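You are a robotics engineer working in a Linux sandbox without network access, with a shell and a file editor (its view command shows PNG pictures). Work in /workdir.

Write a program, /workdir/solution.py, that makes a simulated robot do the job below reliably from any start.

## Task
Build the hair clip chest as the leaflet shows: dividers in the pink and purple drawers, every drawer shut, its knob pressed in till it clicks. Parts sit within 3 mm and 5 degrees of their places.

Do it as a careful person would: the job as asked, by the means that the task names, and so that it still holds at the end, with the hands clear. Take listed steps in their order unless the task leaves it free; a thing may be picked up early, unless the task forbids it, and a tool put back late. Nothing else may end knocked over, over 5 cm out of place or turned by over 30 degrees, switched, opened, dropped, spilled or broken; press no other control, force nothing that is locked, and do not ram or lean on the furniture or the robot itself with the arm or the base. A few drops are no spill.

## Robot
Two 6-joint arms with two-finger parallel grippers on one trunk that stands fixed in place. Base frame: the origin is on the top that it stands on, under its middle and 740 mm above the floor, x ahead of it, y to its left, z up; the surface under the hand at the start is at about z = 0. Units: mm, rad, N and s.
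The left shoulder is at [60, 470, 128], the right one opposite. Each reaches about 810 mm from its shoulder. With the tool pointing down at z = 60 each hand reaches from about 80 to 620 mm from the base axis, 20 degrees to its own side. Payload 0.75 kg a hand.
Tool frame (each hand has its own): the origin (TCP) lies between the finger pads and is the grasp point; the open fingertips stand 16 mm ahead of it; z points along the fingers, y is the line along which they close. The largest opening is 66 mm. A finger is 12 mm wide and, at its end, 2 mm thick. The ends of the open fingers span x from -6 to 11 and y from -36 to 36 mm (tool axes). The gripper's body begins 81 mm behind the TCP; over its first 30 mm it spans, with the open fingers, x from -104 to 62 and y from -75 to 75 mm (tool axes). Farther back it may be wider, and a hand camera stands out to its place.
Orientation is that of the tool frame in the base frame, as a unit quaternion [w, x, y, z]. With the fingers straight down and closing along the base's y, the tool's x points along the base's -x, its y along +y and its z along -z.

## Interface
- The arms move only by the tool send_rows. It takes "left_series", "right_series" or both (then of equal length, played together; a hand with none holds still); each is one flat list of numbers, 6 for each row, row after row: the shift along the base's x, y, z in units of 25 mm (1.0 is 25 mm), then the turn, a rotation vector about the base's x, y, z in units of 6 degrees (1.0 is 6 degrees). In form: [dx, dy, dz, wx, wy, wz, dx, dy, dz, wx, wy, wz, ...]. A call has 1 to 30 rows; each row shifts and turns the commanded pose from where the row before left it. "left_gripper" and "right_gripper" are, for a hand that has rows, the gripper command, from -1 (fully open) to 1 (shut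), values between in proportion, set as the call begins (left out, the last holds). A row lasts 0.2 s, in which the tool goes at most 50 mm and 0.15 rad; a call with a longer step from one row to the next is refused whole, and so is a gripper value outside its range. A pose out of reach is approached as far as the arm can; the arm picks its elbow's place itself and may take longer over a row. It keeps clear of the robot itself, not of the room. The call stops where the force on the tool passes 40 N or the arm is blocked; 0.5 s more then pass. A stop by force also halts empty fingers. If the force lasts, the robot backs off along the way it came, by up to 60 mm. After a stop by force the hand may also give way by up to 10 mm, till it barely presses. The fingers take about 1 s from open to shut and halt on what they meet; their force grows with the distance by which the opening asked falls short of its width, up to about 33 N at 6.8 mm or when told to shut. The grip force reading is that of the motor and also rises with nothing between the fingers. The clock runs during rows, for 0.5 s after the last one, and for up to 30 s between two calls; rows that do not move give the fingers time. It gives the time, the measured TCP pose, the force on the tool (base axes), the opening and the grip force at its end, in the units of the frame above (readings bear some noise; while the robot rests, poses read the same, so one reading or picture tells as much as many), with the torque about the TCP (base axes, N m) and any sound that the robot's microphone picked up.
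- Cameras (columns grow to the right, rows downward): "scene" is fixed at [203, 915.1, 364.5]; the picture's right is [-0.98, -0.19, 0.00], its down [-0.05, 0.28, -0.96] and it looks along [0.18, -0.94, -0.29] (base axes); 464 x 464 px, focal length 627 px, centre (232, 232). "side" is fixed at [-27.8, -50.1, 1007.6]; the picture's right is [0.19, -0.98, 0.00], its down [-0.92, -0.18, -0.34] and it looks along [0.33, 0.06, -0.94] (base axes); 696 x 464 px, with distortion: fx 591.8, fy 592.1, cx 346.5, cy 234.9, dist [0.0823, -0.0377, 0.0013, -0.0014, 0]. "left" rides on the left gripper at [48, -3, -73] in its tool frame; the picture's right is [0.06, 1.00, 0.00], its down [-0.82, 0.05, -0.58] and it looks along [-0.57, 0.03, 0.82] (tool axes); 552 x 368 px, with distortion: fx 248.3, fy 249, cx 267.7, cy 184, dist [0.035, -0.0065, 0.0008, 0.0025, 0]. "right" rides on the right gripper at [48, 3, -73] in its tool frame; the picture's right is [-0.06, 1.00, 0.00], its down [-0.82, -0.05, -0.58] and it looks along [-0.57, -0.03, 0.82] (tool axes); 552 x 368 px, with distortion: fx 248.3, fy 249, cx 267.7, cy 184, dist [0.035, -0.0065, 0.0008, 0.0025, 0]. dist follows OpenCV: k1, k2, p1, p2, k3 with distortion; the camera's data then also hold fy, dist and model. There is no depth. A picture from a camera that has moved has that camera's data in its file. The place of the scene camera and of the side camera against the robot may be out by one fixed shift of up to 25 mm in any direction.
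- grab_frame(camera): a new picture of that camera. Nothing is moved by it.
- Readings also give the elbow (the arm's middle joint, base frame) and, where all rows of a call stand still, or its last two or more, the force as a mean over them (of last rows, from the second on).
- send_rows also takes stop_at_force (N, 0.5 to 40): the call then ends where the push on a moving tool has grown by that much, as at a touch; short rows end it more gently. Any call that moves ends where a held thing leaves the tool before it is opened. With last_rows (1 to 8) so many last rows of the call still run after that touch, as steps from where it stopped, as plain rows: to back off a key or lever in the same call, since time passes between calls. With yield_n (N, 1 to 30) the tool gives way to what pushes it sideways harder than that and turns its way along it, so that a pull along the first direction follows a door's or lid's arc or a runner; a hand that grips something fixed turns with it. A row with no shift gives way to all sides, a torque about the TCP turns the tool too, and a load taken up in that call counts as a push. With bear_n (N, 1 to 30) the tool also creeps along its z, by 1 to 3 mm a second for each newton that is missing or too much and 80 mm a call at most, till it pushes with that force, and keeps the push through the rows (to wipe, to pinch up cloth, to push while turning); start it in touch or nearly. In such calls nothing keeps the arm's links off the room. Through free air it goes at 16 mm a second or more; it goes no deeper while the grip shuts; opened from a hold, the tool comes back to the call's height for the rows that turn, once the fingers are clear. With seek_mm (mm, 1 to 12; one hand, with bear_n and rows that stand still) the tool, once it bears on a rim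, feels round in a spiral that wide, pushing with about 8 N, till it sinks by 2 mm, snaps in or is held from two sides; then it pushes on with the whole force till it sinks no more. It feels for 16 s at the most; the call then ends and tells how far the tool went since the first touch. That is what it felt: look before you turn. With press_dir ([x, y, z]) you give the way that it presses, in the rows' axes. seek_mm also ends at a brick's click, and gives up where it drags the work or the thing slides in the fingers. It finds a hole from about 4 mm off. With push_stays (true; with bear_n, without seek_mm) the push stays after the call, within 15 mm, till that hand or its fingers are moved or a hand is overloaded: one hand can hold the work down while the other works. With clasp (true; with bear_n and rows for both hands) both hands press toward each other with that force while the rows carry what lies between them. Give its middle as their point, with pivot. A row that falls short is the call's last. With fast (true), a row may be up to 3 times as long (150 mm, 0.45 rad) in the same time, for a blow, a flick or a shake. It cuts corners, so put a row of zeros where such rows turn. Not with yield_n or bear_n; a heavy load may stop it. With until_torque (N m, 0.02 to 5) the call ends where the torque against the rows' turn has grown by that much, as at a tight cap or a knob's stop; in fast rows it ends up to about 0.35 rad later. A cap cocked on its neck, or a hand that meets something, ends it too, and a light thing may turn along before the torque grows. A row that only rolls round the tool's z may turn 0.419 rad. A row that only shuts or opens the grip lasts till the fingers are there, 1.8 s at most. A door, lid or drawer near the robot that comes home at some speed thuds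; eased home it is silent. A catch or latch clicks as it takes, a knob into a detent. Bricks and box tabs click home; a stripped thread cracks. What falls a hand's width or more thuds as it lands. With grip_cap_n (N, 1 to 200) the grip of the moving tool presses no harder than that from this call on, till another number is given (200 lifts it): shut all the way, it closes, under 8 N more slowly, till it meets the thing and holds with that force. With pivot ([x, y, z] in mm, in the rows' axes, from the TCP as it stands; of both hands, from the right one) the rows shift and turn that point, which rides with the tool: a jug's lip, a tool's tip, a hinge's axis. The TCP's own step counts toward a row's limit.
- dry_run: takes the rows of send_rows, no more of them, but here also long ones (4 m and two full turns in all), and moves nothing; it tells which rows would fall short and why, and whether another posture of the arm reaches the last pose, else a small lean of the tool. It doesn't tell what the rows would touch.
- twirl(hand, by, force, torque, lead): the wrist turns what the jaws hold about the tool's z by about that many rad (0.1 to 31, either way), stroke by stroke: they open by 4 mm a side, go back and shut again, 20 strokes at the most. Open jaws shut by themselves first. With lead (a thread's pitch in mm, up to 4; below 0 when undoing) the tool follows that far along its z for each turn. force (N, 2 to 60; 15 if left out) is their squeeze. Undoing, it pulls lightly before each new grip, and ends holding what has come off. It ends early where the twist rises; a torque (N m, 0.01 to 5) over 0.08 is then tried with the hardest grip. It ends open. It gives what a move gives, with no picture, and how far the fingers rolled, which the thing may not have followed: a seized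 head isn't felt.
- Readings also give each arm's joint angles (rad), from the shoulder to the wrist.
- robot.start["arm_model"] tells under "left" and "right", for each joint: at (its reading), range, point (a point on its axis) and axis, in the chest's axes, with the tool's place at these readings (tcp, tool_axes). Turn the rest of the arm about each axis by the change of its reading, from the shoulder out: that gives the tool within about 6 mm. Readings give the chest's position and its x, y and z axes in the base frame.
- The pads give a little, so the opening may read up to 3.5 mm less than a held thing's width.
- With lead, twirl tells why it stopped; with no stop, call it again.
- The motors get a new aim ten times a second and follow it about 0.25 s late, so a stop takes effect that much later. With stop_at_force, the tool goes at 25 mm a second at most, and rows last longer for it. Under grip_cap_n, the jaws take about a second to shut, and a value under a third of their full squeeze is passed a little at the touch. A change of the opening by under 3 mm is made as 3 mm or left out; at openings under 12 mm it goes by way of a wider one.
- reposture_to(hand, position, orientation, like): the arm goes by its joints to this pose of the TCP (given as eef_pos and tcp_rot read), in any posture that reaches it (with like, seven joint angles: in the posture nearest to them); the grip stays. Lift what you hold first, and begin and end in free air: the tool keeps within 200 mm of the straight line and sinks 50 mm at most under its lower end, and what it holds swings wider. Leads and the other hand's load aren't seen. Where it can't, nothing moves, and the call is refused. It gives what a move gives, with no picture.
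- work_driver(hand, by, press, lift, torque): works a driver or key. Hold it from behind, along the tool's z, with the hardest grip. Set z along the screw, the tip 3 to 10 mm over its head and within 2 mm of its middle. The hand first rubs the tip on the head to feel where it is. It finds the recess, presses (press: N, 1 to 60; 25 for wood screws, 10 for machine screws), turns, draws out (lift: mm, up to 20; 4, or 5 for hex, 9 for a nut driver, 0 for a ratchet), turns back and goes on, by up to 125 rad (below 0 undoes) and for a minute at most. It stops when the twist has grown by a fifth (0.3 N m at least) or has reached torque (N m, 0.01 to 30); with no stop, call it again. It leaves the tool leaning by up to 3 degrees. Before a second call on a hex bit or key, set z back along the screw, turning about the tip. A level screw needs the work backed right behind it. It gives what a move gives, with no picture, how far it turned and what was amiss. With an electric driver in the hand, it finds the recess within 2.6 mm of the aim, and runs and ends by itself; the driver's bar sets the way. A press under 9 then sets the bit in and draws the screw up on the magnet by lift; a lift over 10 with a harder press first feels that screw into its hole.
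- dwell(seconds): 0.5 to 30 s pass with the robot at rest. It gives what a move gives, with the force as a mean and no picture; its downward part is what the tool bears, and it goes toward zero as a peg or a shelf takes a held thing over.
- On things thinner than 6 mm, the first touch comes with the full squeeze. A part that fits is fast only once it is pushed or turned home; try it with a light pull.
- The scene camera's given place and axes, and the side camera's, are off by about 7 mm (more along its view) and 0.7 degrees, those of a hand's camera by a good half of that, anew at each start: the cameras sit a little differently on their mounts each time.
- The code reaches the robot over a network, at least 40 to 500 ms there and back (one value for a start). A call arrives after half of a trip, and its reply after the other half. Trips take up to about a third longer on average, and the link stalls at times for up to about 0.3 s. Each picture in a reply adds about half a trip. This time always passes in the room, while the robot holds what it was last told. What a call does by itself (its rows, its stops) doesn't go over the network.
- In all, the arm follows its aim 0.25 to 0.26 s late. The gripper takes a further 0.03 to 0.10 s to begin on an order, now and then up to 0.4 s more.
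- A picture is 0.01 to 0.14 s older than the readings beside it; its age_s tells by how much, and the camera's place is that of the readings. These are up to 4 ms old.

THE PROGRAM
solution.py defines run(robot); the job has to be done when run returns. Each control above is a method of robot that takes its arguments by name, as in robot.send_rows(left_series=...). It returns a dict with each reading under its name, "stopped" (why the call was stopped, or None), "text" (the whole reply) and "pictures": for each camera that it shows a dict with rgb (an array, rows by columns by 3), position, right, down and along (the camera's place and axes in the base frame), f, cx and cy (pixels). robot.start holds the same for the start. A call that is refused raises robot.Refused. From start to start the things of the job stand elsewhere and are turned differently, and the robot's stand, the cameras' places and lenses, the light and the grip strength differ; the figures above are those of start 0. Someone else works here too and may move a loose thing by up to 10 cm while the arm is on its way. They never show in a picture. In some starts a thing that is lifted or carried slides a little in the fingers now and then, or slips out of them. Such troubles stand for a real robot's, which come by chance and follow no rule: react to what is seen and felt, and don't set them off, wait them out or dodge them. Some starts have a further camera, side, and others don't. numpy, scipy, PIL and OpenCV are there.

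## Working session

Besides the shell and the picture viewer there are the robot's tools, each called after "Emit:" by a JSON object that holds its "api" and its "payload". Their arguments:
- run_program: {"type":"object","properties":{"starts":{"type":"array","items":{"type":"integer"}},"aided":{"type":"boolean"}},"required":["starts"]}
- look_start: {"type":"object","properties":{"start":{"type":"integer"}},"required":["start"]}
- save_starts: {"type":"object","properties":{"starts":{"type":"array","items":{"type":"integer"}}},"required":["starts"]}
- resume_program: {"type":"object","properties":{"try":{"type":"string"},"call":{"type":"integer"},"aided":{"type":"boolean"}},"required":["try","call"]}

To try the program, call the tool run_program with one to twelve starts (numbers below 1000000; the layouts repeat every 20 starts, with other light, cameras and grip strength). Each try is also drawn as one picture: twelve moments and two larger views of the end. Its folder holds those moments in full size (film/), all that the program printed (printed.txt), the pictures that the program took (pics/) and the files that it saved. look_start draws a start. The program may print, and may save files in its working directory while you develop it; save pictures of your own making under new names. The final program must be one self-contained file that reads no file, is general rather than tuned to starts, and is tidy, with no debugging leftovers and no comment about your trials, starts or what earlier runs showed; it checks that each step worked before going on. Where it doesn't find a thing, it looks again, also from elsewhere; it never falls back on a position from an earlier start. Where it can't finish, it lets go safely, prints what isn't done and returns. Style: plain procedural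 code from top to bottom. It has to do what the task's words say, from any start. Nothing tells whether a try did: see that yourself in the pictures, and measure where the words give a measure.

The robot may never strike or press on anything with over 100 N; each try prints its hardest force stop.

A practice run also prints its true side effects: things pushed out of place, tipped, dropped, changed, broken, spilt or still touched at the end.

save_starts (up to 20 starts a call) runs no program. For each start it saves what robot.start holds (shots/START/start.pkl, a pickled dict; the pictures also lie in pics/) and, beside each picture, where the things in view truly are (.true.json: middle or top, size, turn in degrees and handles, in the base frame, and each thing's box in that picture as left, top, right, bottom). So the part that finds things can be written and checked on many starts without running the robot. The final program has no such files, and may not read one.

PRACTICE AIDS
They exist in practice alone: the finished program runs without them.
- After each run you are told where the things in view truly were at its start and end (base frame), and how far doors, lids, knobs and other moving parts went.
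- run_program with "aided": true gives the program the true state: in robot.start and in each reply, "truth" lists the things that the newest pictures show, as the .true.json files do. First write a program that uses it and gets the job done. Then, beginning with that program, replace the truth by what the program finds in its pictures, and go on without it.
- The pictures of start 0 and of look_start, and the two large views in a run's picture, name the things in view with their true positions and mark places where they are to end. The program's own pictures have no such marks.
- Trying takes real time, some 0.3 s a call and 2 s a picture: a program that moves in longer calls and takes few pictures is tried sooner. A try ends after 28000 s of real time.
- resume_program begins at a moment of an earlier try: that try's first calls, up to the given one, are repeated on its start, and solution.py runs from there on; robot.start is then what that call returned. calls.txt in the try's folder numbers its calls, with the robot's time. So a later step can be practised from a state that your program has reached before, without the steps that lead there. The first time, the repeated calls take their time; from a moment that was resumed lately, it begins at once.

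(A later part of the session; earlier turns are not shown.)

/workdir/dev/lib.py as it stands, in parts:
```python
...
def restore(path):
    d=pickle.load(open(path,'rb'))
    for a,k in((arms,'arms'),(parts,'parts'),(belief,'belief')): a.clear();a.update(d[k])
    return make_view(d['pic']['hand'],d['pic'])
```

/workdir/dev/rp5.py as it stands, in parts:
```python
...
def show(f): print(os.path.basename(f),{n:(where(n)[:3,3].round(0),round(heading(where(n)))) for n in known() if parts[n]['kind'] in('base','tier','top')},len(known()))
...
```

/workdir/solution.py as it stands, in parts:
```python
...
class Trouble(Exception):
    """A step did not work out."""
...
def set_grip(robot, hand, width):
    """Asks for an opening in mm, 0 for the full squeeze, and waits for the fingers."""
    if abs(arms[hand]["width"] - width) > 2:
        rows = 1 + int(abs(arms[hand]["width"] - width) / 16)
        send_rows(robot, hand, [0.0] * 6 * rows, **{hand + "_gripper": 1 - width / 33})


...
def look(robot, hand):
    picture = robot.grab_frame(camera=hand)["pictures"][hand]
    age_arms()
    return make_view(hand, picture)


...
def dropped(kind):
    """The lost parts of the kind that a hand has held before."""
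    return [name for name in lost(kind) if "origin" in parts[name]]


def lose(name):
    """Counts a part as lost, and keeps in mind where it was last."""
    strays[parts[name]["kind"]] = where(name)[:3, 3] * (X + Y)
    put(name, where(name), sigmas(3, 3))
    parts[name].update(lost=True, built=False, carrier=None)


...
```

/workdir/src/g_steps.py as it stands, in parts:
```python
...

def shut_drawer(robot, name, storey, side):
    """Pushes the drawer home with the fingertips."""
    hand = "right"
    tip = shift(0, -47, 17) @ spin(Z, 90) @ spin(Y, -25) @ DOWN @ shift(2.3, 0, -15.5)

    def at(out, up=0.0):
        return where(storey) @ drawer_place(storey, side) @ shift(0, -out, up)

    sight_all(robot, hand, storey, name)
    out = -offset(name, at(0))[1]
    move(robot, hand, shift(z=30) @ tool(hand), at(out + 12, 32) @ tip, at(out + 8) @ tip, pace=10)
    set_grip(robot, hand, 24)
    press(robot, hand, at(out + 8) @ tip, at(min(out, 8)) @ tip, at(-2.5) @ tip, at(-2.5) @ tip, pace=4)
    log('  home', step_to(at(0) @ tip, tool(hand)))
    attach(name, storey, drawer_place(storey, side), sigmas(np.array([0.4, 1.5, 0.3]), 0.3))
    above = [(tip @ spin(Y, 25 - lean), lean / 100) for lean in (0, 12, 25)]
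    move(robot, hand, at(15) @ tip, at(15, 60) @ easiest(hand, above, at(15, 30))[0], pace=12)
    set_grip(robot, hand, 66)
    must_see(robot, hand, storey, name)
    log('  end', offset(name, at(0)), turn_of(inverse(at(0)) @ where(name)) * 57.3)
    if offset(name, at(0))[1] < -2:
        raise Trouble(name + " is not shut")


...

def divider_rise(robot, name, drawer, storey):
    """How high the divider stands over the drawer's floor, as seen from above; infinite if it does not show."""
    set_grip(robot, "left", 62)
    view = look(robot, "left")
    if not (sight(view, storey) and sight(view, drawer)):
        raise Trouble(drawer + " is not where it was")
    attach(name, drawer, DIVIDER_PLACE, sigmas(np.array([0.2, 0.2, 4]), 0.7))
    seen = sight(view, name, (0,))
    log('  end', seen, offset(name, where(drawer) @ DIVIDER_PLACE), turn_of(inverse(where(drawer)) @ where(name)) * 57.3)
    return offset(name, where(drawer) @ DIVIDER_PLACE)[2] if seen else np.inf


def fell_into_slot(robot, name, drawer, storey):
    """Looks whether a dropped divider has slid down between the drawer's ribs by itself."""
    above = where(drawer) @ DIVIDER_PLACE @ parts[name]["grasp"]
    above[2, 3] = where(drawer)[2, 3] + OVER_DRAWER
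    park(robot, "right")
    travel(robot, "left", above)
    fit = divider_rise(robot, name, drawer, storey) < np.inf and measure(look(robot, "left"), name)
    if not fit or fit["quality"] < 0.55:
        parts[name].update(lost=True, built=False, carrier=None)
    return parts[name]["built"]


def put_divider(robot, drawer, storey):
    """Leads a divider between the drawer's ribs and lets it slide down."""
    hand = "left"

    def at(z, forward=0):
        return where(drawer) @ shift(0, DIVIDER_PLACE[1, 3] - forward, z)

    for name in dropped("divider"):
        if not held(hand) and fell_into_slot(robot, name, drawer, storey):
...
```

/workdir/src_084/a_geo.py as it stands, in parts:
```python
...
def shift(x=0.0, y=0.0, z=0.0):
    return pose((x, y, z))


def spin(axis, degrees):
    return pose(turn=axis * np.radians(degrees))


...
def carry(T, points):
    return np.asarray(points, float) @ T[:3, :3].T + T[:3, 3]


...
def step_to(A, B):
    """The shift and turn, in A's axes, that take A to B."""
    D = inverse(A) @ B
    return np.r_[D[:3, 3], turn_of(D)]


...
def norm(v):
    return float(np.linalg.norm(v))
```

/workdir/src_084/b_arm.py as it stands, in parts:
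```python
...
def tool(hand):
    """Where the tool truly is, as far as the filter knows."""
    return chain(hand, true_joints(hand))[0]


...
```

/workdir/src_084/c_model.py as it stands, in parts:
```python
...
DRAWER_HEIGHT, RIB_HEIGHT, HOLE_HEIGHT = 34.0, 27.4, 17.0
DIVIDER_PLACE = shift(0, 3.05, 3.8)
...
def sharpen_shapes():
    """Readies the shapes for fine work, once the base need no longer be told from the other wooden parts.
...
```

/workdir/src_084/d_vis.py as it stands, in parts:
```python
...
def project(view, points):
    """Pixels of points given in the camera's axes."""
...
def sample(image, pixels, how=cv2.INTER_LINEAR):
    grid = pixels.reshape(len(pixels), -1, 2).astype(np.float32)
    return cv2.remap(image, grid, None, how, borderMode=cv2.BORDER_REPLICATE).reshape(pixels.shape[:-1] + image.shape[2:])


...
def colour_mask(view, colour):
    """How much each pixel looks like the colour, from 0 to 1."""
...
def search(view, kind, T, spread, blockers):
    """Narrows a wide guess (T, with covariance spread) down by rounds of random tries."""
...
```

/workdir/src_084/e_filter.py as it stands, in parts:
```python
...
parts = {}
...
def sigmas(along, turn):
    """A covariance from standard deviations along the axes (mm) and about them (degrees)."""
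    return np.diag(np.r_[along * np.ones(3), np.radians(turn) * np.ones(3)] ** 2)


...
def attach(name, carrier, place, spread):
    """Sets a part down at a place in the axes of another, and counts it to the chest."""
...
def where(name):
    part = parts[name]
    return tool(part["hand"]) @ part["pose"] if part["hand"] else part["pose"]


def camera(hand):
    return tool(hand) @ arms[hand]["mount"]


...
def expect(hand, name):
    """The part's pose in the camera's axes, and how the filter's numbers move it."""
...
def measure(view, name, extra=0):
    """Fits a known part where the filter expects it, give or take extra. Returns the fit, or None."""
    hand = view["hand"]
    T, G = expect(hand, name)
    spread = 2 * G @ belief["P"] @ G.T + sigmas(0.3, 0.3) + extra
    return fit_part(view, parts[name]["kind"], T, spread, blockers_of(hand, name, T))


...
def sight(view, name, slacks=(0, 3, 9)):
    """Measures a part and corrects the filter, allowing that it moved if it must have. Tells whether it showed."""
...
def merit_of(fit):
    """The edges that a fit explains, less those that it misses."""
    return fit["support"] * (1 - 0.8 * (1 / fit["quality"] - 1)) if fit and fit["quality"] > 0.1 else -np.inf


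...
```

```bash
cd /workdir/runs/084_start290; sed -n 299,319p out.txt | cut -c1-170; cat /workdir/dev/lib.py; cat /workdir/dev/k42.py; python3 -c "
from PIL import Image
a=Image.open('0222.jpg');print(a.size);a.resize((1104,736)).save('/workdir/v/a222.png')"
```

```text
    settle [-1.25  0.39  1.43]
    fr i left 1.26 0.79 0.87 -0.43 1.2 1.07 -1.0 0.0 1.0 0.0 -1.0 0.0 -0.89 -0.69 5.54 -0.44 -6.6 1.49 -0.56 -0.06 -3.73 -0.61 -0.34 -2.06
    settle [0.24 0.23 1.23]
    fr i left 1.25 0.79 0.87 -0.43 1.2 1.07 -1.0 0.0 1.0 0.0 -1.0 0.0 1.14 0.51 1.3 -3.34 2.74 0.27 -1.28 -0.06 0.7 -0.61 -5.14 -2.06
    settle [0.64 0.77 0.37]
    fr i left 1.25 0.79 0.87 -0.43 1.19 1.07 -0.0 0.0 1.0 0.0 1.0 0.0 -0.27 0.29 -2.52 1.36 2.38 -2.41 -0.37 -0.06 1.75 -0.61 -2.94 -2.06
    settle [-0.28 -0.1  -0.41]
  before [-0.1  -0.04  2.01] [-0.04 -0.1   0.15] [0. 0. 0.]
  pressed [-1.1  -0.65 -6.68]
    fr d left 1.25 0.78 0.83 -0.42 1.24 1.05 0.0 -1.0 -1.0 1.0 1.0 -1.0 -0.41 2.45 -12.54 -0.44 10.04 -5.02 -0.37 -0.06 -0.27 -0.61 -1.04 -2.06
== staged {'pick': 4, 'work': 3}
TROUBLE staged drop
    fr d left 1.25 0.78 0.84 -0.43 1.22 1.05 1.0 1.0 1.0 -1.0 -1.0 -0.0 0.2 2.55 -2.59 -1.95 -3.4 0.25 -0.37 1.41 -6.27 -0.88 4.96 -5.07
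    fr d right 0.66 -0.3 1.83 0.04 1.61 0.67 0.0 1.0 -1.0 0.0 1.0 0.0 0.32 -1.7 2.15 1.14 -0.23 -2.54 1.32 0.22 0.34 -2.13 -1.07 5.16
    fr d left 1.25 0.78 0.9 -0.44 1.17 1.08 0.0 1.0 1.0 -1.0 -1.0 1.0 1.13 1.1 -5.22 1.55 4.68 -0.22 -0.24 2.94 -7.82 -2.05 2.92 -5.07
    [222 l] base s0 q0.82 n140 chi0 [-0.36  0.14  0.07 -0.03  0.09  0.03]
    [222 l] purple 1 s0 q0.63 n90 chi18 [-0.69 -0.    0.09 -0.33 -0.02  0.22]
    [222 l] purple 1 s3 q0.63 n91 chi18 [-0.69 -0.01  0.09 -0.34 -0.02  0.22]
    [222 l] purple 1 s9 q0.63 n91 chi18 [-0.69 -0.    0.09 -0.33 -0.02  0.22]
    [222 l] divider 1 s0 q0.36 n12 chi15 [ 0.05 -0.11 -7.35  0.17  1.7  -1.97]
  end False [0. 0. 0.] [0. 0. 0.]
import glob
for _f in sorted(glob.glob('/workdir/src/[a-y]_*.py'))+['/workdir/dev/dbg.py']: exec(compile(open(_f).read().replace('quality=matched.sum() / edge["size"].sum())','quality=matched.sum() / edge["size"].sum(), kind=kind, pixels=pixels, matched=matched / edge["size"])'),_f,'exec'))
def restore(path):
    d=pickle.load(open(path,'rb'))
    for a,k in((arms,'arms'),(parts,'parts'),(belief,'belief')): a.clear();a.update(d[k])
    return make_view(d['pic']['hand'],d['pic'])
import os,sys,json
os.environ['OMP_NUM_THREADS']=os.environ['OPENBLAS_NUM_THREADS']='1'
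exec(open('/workdir/dev/lib.py').read())
log=note=lambda *a:None
sharpen_shapes()
restore('runs/081_start172/0897.pkl');T0=expect('right','tier 2')[0];B0=[(k,inverse(T0)@p) for k,p in blockers_of('right','tier 2',T0) if k!='top']
for s,c,ns in ((290,(335,-55,-106),((497,11),(506,6),(519,11),(530,0),(533,0))),):
  for n,z in ns:
    j=json.load(open('runs/082_start%d/pics/%d_right.json'%(s,n)));j['rgb']=cv2.imread('runs/082_start%d/pics/%d_right.png'%(s,n))[:,:,::-1].copy()
    C=np.eye(4);C[:3,:3]=np.array([j['right'],j['down'],j['along']]).T;C[:3,3]=j['position'];C=pose(C[:3,3],turn_of(C))
    if n==ns[0][0]:
        p=sorted(glob.glob('runs/082_start%d/pics/*_right.png'%s))[0];balance_colours('right',dict(j,rgb=cv2.imread(p)[:,:,::-1].copy()))
        T=inverse(C)@shift(c[0],c[1],96.4)@spin(Z,c[2])
    v=make_view('right',j)
    for sp in (8,3,2):
        f=fit_part(v,'tier',T,sigmas(sp,sp/3),[(k,T@p) for k,p in B0]+[('top',T@shift(z=STOREY+z))]);T=f['pose']
    g=fit_part(v,'top',T@shift(z=STOREY+z),sigmas(3,1),[('tier',T)])
    print(s,n,'%.2f %.2f'%(f['quality'],g['quality']),step_to(T@shift(z=STOREY),g['pose'])*[1,1,1,57,57,57])
(828, 552)
```

View /workdir/v/a222.png

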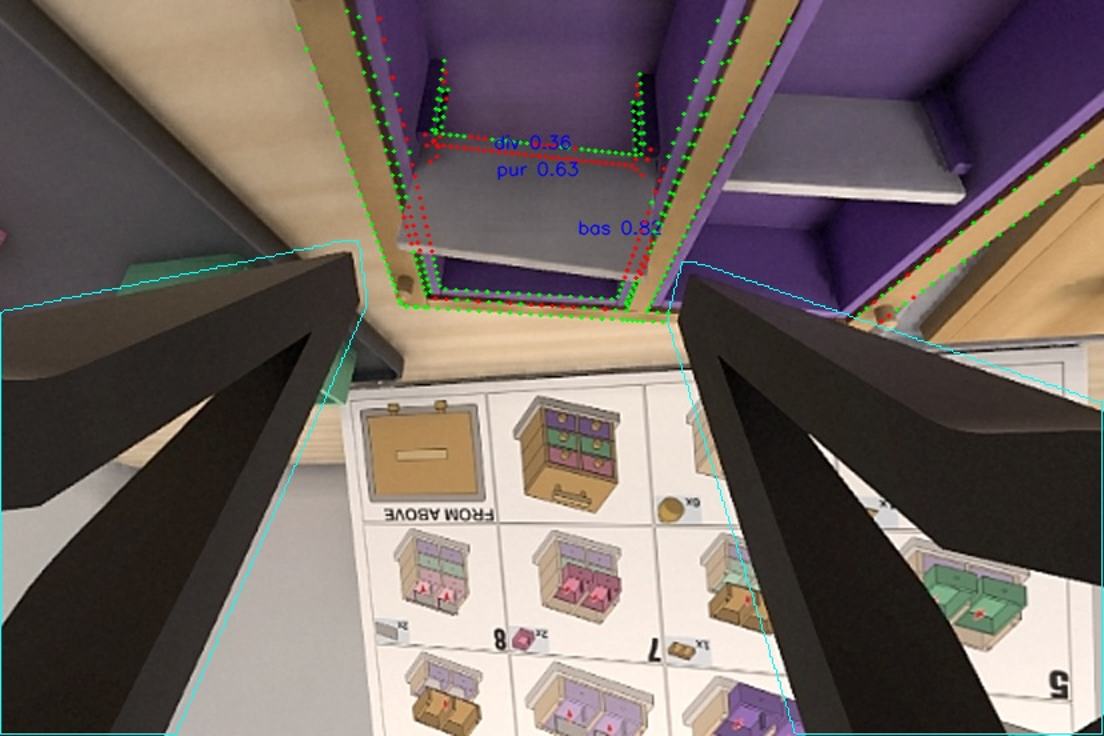

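```bash
cd /workdir; grep -n -E "RESTS|RIB_HEIGHT =|DRAWER_HEIGHT|DIVIDER_PLACE =|LIKE_SIDES|^PAD|STOREY|divider" src/[a-d]_*.py | cut -c1-200; python3 - <<'E'
import glob,re,collections
c=collections.Counter()
for f in sorted(glob.glob('/workdir/runs/*/out.txt')):
    last=None
    for l in open(f):
        m=re.search(r'pick miss (\w+)',l)
        if m:last=m.group(1)
        if l.startswith('TROUBLE') and 'left the tool' in l:
            c[last]+=1
            if last=='divider':print(f)
print(c)
E
```

```text
src/a_geo.py:13:PAD = np.array([3.0, 0.0, 12.0])
src/c_model.py:6:PLINTH, FLOOR, STOREY = 18.0, 4.3, 39.2
src/c_model.py:8:DRAWER_HEIGHT, RIB_HEIGHT, HOLE_HEIGHT = 34.0, 27.4, 17.0
src/c_model.py:9:DIVIDER_PLACE = shift(0, 3.05, 3.8)
src/c_model.py:13:    top = z + STOREY
src/c_model.py:18:DRAWER_BOXES = [(-28, 28, -47, 47, 0, 3), (-28, -25, -47, 47, 0, DRAWER_HEIGHT), (25, 28, -47, 47, 0, DRAWER_HEIGHT),
src/c_model.py:19:                (-28, 28, 44, 47, 0, DRAWER_HEIGHT), (-28, 28, -47, -41, 0, DRAWER_HEIGHT)]
src/c_model.py:24:             top=[(-68, 68, -50, 50, 0, 10), (-33, 33, -6, 6, 26, 36)], divider=[(-24.5, 24.5, -1.5, 1.5, 0, 28)],
src/c_model.py:29:COLOUR = dict(base="wood", tier="wood", top="wood", divider="white", purple="purple", green="green", pink="pink",
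src/c_model.py:31:COUNTS = dict(base=1, tier=2, top=1, purple=2, green=2, pink=2, divider=4, knob=6)
src/c_model.py:33:RESTS = dict(base=[shift()], tier=[shift(z=4)], top=[shift(z=4)], purple=[shift(z=4)], green=[shift(z=4)], pink=[shift(z=4)],
src/c_model.py:34:             divider=[shift(z=5)], knob=[shift(z=6), shift(z=11) @ spin(Y, -90), shift(z=23) @ spin(Y, 180)])
src/c_model.py:36:TIPPED_RESTS = [shift(0, -17, 47) @ spin(X, -90), shift(-17, 0, 28) @ spin(Y, 90), shift(z=34) @ spin(Y, 180)]
src/c_model.py:37:LIKE_SIDES = dict(top=[shift(), spin(Z, 180)], divider=[shift(), spin(Z, 180)], knob=[spin(Z, a) for a in range(0, 360, 30)])
src/c_model.py:93:        E = round_edges(KNOB_PROFILE) if kind == "knob" else box_edges(boxes, 1.5 if kind == "divider" else 3.0)
src/d_vis.py:269:        coloured = np.where(edge["tinted"][:, None] & (kind != "divider"), np.minimum(1.0, 0.1 + 2 * coloured), 1.0)
/workdir/runs/084_start290/out.txt
Counter({'tier': 6, 'pink': 6, 'knob': 5, 'purple': 4, 'green': 2, 'top': 1, 'divider': 1})
```

```bash
cd /workdir; cat > dev/k43.py <<'E'
import os,sys,json
os.environ['OMP_NUM_THREADS']=os.environ['OPENBLAS_NUM_THREADS']='1'
exec(open('/workdir/dev/lib.py').read())
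log=note=lambda *a:None
sharpen_shapes()
for run,n,name,drawer in (('084_start290',222,'divider 1','purple 1'),('084_start290',186,'divider 1','purple 1'),('084_start290',115,'divider 4','purple 2'),('084_start290',153,'divider 4','purple 2'),('084_start283',247,'divider 4',None),('084_start283',147,'divider 1',None)):
    view=restore('runs/%s/%04d.pkl'%(run,n))
    if drawer is None:
        drawer=min(('purple 1','purple 2'),key=lambda d:norm(where(d)[:2,3]-tool('left')[:2,3]))
    sight(view,'base');sight(view,drawer)
    t=time.time();res=[]
    for y,z,tilt in [(0,z,0) for z in (0,8,16)]+[(y,z,t) for y in (-6,0,6) for z in (RIB_HEIGHT-5,) for t in (-75,-50,-25,25,50,75)]+[(y,0,t) for y in (-30,-18,-8,8,18,30) for t in (-90,-60,-30,0,30,60,90)]:
        attach(name,drawer,DIVIDER_PLACE@shift(0,y,z)@spin(X,tilt),sigmas(np.array([0.5,4,4]),np.array([12,3,3])))
        f=measure(view,name)
        if f:
            s=step_to(where(drawer)@DIVIDER_PLACE,camera('left')@f['pose'])*[1,1,1,57,57,57]
            res.append((merit_of(f),f['quality'],f['support'],(y,z,tilt),s))
    res.sort(key=lambda r:-r[0]);print(run,n,time.time()-t)
    for r in res[:4]:print('  %.1f q%.2f n%.0f'%r[:3],r[3],r[4].round(1))
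E
python3 dev/k43.py
```

```text
084_start290 222 3.416170358657837
  31.9 q0.94 n34 (30, 0, 60) [ 0.6 47.7 13.3 31.6 -3.7 -3.3]
  28.9 q0.64 n53 (8, 0, 60) [-0.2 -2.9 21.6 -8.9  3.2 -2.4]
  28.1 q0.71 n42 (0, 22.4, -75) [  0.2  26.3  30.6 -78.3   4.1   5. ]
  26.0 q0.77 n34 (18, 0, 30) [ 0.1 42.8 14.5 27.8 -4.2 -4.1]
084_start290 186 3.6962435245513916
  49.6 q0.92 n53 (30, 0, -30) [-0.  39.3  3.8 -1.4  0.2  0.3]
  49.6 q0.92 n53 (18, 0, 0) [-0.  39.3  3.8 -1.4  0.2  0.3]
  49.6 q0.92 n53 (30, 0, 0) [-0.  39.3  3.8 -1.4  0.2  0.3]
  49.6 q0.92 n53 (18, 0, -60) [-0.  39.3  3.8 -1.4  0.2  0.3]
084_start290 115 3.730943441390991
  46.6 q0.92 n50 (18, 0, -30) [-0.  40.1  4.1 -0.8  0.6  0.6]
  46.6 q0.92 n50 (30, 0, 30) [-0.  40.1  4.1 -0.8  0.5  0.5]
  46.5 q0.92 n50 (30, 0, 0) [-0.  40.1  4.1 -0.8  0.6  0.6]
  46.5 q0.92 n50 (18, 0, 30) [-0.  40.1  4.1 -0.8  0.6  0.6]
084_start290 153 3.6062402725219727
  45.7 q0.90 n50 (18, 0, -30) [-0.  39.9  3.9 -1.1  0.6  0.4]
  45.2 q0.90 n50 (30, 0, 0) [-0.  40.   3.8 -1.1  0.3  0.1]
  45.2 q0.90 n50 (30, 0, -30) [-0.  40.   3.8 -1.1  0.3  0.1]
  44.3 q0.87 n50 (30, 0, 90) [ 3.9 23.5 21.9 68.   5.2 -0.5]
084_start283 247 3.610062599182129
  48.5 q0.78 n62 (-8, 0, 60) [ 1.7 23.2 48.6 15.8  3.7  3.4]
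  44.4 q0.89 n49 (30, 0, -30) [-0.1 40.   3.7 -1.3  0.5  0.7]
  44.2 q0.88 n49 (18, 0, 60) [-0.1 40.   3.7 -1.2  0.4  0.5]
  44.1 q0.88 n49 (18, 0, 0) [-0.1 39.9  3.7 -1.3  0.4  0.7]
084_start283 147 3.594226598739624
  43.1 q0.88 n48 (30, 0, 30) [ 0.  40.5  4.3 -0.6 -0.9 -0.8]
  43.0 q0.88 n48 (30, 0, 90) [ 0.  40.5  4.3 -0.5 -0.8 -0.7]
  42.9 q0.88 n48 (8, 0, -90) [ 0.  40.4  4.3 -0.6 -1.  -0.8]
  42.9 q0.88 n48 (18, 0, 0) [ 0.  40.5  4.3 -0.6 -0.8 -0.7]
```

```bash
cd /workdir; grep -n -A22 "^def colour_mask" src/d_vis.py; grep -n -A6 "^def sample" src/d_vis.py; cat > dev/k44.py <<'E'
import os,sys,json,re
os.environ['OMP_NUM_THREADS']=os.environ['OPENBLAS_NUM_THREADS']='1'
exec(open('/workdir/dev/lib.py').read())
log=note=lambda *a:None
sharpen_shapes()
def share(view,drawer):
    mouth=[(x,DIVIDER_PLACE[1,3]+y,RIB_HEIGHT) for x in range(-18,19,6) for y in (-3,0,3)]
    px=project(view,carry(expect(view['hand'],drawer)[0],mouth))
    return sample(colour_mask(view,parts[drawer]['kind']),px).mean()
for f in sorted(glob.glob('runs/08[34]*/out.txt')):
    L=open(f).read().splitlines()
    for i,l in enumerate(L):
        if l.startswith('  end False') or l.startswith('  end True'):
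            m=re.search(r'\[(\d+) l\] divider',L[i-1]);d=re.search(r'(purple|pink) \d',L[i-2]+L[i-3])
            if m and d:
                v=restore(f.replace('out.txt','%04d.pkl'%int(m.group(1))));sight(v,d.group(0));print(f,m.group(1),l[:12],'%.2f'%share(v,d.group(0)))
R={'purple':[],'pink':[]}
for f in sorted(glob.glob('runs/0[5-8]*/out.txt')):
    L=open(f).read().splitlines()
    for i,l in enumerate(L):
        if l.startswith('==') and 'shut_drawer' in l:
            m=re.search(r'\[(\d+) r\] ((purple|pink) \d)',L[i-2])
            p=m and f.replace('out.txt','%04d.pkl'%int(m.group(1)))
            if m and os.path.exists(p) and len(R[m.group(3)])<70:
                try: R[m.group(3)].append(share(restore(p),m.group(2)))
                except Exception as e: pass
for k in R: print(k,len(R[k]),np.sort(R[k])[:8])
E
timeout 200 python3 dev/k44.py
```

```text
66:def colour_mask(view, colour):
67-    """How much each pixel looks like the colour, from 0 to 1."""
68-    if colour not in view:
69-        u, v = np.moveaxis(view["chroma"], 2, 0)
70-        light = blur(view["rgb"].mean(2), 0.7) / arms[view["hand"]]["light"]
71-        ridge = cv2.morphologyEx(light, cv2.MORPH_TOPHAT, np.ones((11, 11), np.uint8))
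72-        margins = dict(ridge=[(0.3 - np.abs(u - 0.03)) / 0.06, (0.12 - np.abs(v)) / 0.05, (light - 0.72) / 0.15,
73-                              (ridge - 0.25) / 0.15],
74-                       wood=[(u - 0.5) / 0.12, (v + 0.08) / 0.05, (0.2 * u + 0.05 - v) / 0.05],
75-                       brass=[(u - 0.62) / 0.12, (v - 0.2 * u + 0.02) / 0.03],
76-                       purple=[(-0.16 - v) / 0.08, (0.06 - u) / 0.1], pink=[(-0.13 - v) / 0.08, (u - 0.12) / 0.1],
77-                       green=[(v - 0.16) / 0.08, (0.25 - u) / 0.1],
78-                       white=[(0.2 - np.abs(u - 0.03)) / 0.06, (0.1 - np.abs(v)) / 0.05, (light - 0.66) / 0.12])[colour]
79-        view[colour] = (np.clip(0.5 + np.min(margins, axis=0), 0, 1) * view["free"]).astype(np.float32)
80-    return view[colour]
81-
82-
83-def finger_points(points, width):
84-    """Points of one finger's outline for both fingers, in tool axes."""
85-    one = np.array(points, float) + (0, width / 2, 0)
86-    return one * (1, -1, 1), one
87-
88-
38:def sample(image, pixels, how=cv2.INTER_LINEAR):
39-    grid = pixels.reshape(len(pixels), -1, 2).astype(np.float32)
40-    return cv2.remap(image, grid, None, how, borderMode=cv2.BORDER_REPLICATE).reshape(pixels.shape[:-1] + image.shape[2:])
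41-
42-
43-def blur(image, sigma):
44-    return cv2.GaussianBlur(image.astype(np.float32), (0, 0), sigma)
runs/083_start283/out.txt 125   end False  1.00
runs/083_start283/out.txt 176   end True [ 0.09
runs/083_start283/out.txt 178   end True [ 0.11
runs/083_start283/out.txt 209   end False  1.00
runs/083_start283/out.txt 243   end True [ 0.03
runs/083_start283/out.txt 245   end True [ 0.02
runs/083_start290/out.txt 119   end False  1.00
runs/083_start290/out.txt 160   end True [ 0.00
runs/083_start290/out.txt 162   end True [ 0.00
runs/083_start290/out.txt 191   end False  1.00
runs/083_start290/out.txt 228   end True [ 0.36
runs/083_start290/out.txt 230   end True [ 0.36
runs/083_start291/out.txt 136   end False  1.00
runs/083_start291/out.txt 199   end True [ 0.08
runs/083_start291/out.txt 201   end True [ 0.09
runs/083_start291/out.txt 230   end False  1.00
runs/083_start291/out.txt 276   end True [ 0.03
runs/083_start291/out.txt 278   end True [ 0.02
runs/084_start283/out.txt 147   end False  1.00
runs/084_start283/out.txt 214   end True [ 0.10
runs/084_start283/out.txt 217   end True [ 0.11
runs/084_start283/out.txt 247   end False  1.00
runs/084_start283/out.txt 281   end True [ 0.03
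runs/084_start283/out.txt 284   end True [ 0.05
runs/084_start290/out.txt 115   end False  1.00
runs/084_start290/out.txt 153   end True [ 0.00
runs/084_start290/out.txt 156   end True [ 0.00
runs/084_start290/out.txt 186   end False  1.00
runs/084_start290/out.txt 222   end False  0.05
purple 70 [1. 1. 1. 1. 1. 1. 1. 1.]
pink 44 [1. 1. 1. 1. 1. 1. 1. 1.]
```

```bash
cd /workdir; python3 - <<'E'
p='src/g_steps.py'
s=open(p).read()
old=s[s.index('def divider_rise'):s.index('    attach(name, drawer, DIVIDER_PLACE, sigmas(np.array([0.2, 0.2, 4])')]
new='''def look_into(robot, drawer, storey):
    """The left hand's picture of the drawer under it."""
    set_grip(robot, "left", 62)
    view = look(robot, "left")
    if not (sight(view, storey) and sight(view, drawer)):
        raise Trouble(drawer + " is not where it was")
    return view


def slot_is_clear(view, drawer):
    """Whether the drawer's own colour shows across the mouth of the divider's slot."""
    mouth = [(x, DIVIDER_PLACE[1, 3] + y, RIB_HEIGHT) for x in range(-18, 19, 6) for y in (-3, 0, 3)]
    pixels = project(view, carry(expect(view["hand"], drawer)[0], mouth))
    return sample(colour_mask(view, parts[drawer]["kind"]), pixels).mean() > 0.7


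def divider_rise(robot, name, drawer, storey):
    """How high the divider stands over the drawer's floor, as seen from above; infinite if it does not show."""
    view = look_into(robot, drawer, storey)
'''
s=s.replace(old,new)
old=s[s.index('    fit = divider_rise(robot'):s.index('def put_divider')]
new='''    if slot_is_clear(look_into(robot, drawer, storey), drawer):
        return False
    if divider_rise(robot, name, drawer, storey) == np.inf:
        lose(name)
        raise Trouble(name + " lies across its slot")
    return True


'''
s=s.replace(old,new)
open(p,'w').write(s)
E
cat > dev/k45.py <<'E'
import os,sys,json,re
os.environ['OMP_NUM_THREADS']=os.environ['OPENBLAS_NUM_THREADS']='1'
exec(open('/workdir/dev/lib.py').read())
log=note=park=travel=set_grip=lambda *a:None
sharpen_shapes()
for f in sorted(glob.glob('runs/08[34]*/out.txt')):
    L=open(f).read().splitlines()
    for i,l in enumerate(L):
        if l.startswith('  end False') or l.startswith('  end True'):
            m=re.search(r'\[(\d+) l\] (divider \d)',L[i-1]);d=re.search(r'(purple|pink) \d',L[i-2]+L[i-3])
            if m and d:
                v=restore(f.replace('out.txt','%04d.pkl'%int(m.group(1))));look=lambda *a:v
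                parts[m.group(2)].update(lost=True,built=False,carrier=None)
                try: r=fell_into_slot(None,m.group(2),d.group(0),'base')
                except Trouble as e: r=e
                print(f[5:17],m.group(1),l[:11],'->',r,dropped('divider'))
E
python3 dev/k45.py; python3 dev/final.py; cp solution.py final_085.py; rm -rf src_085; cp -r src src_085
```

```text
083_start283 125   end False -> False ['divider 3']
083_start283 176   end True  -> True []
083_start283 178   end True  -> True []
083_start283 209   end False -> False ['divider 4']
083_start283 243   end True  -> True []
083_start283 245   end True  -> True []
083_start290 119   end False -> False ['divider 4']
083_start290 160   end True  -> True []
083_start290 162   end True  -> True []
083_start290 191   end False -> False ['divider 1']
083_start290 228   end True  -> True []
083_start290 230   end True  -> True []
083_start291 136   end False -> False ['divider 3']
083_start291 199   end True  -> True []
083_start291 201   end True  -> True []
083_start291 230   end False -> False ['divider 1']
083_start291 276   end True  -> True []
083_start291 278   end True  -> True []
084_start283 147   end False -> False ['divider 1']
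084_start283 214   end True  -> True []
084_start283 217   end True  -> True []
084_start283 247   end False -> False ['divider 4']
084_start283 281   end True  -> True []
084_start283 284   end True  -> True []
084_start290 115   end False -> False ['divider 4']
084_start290 153   end True  -> True []
084_start290 156   end True  -> True []
084_start290 186   end False -> False ['divider 1']
084_start290 222   end False -> divider 1 lies across its slot ['divider 1']
unused top ['run']
2266 lines; longest 125
```

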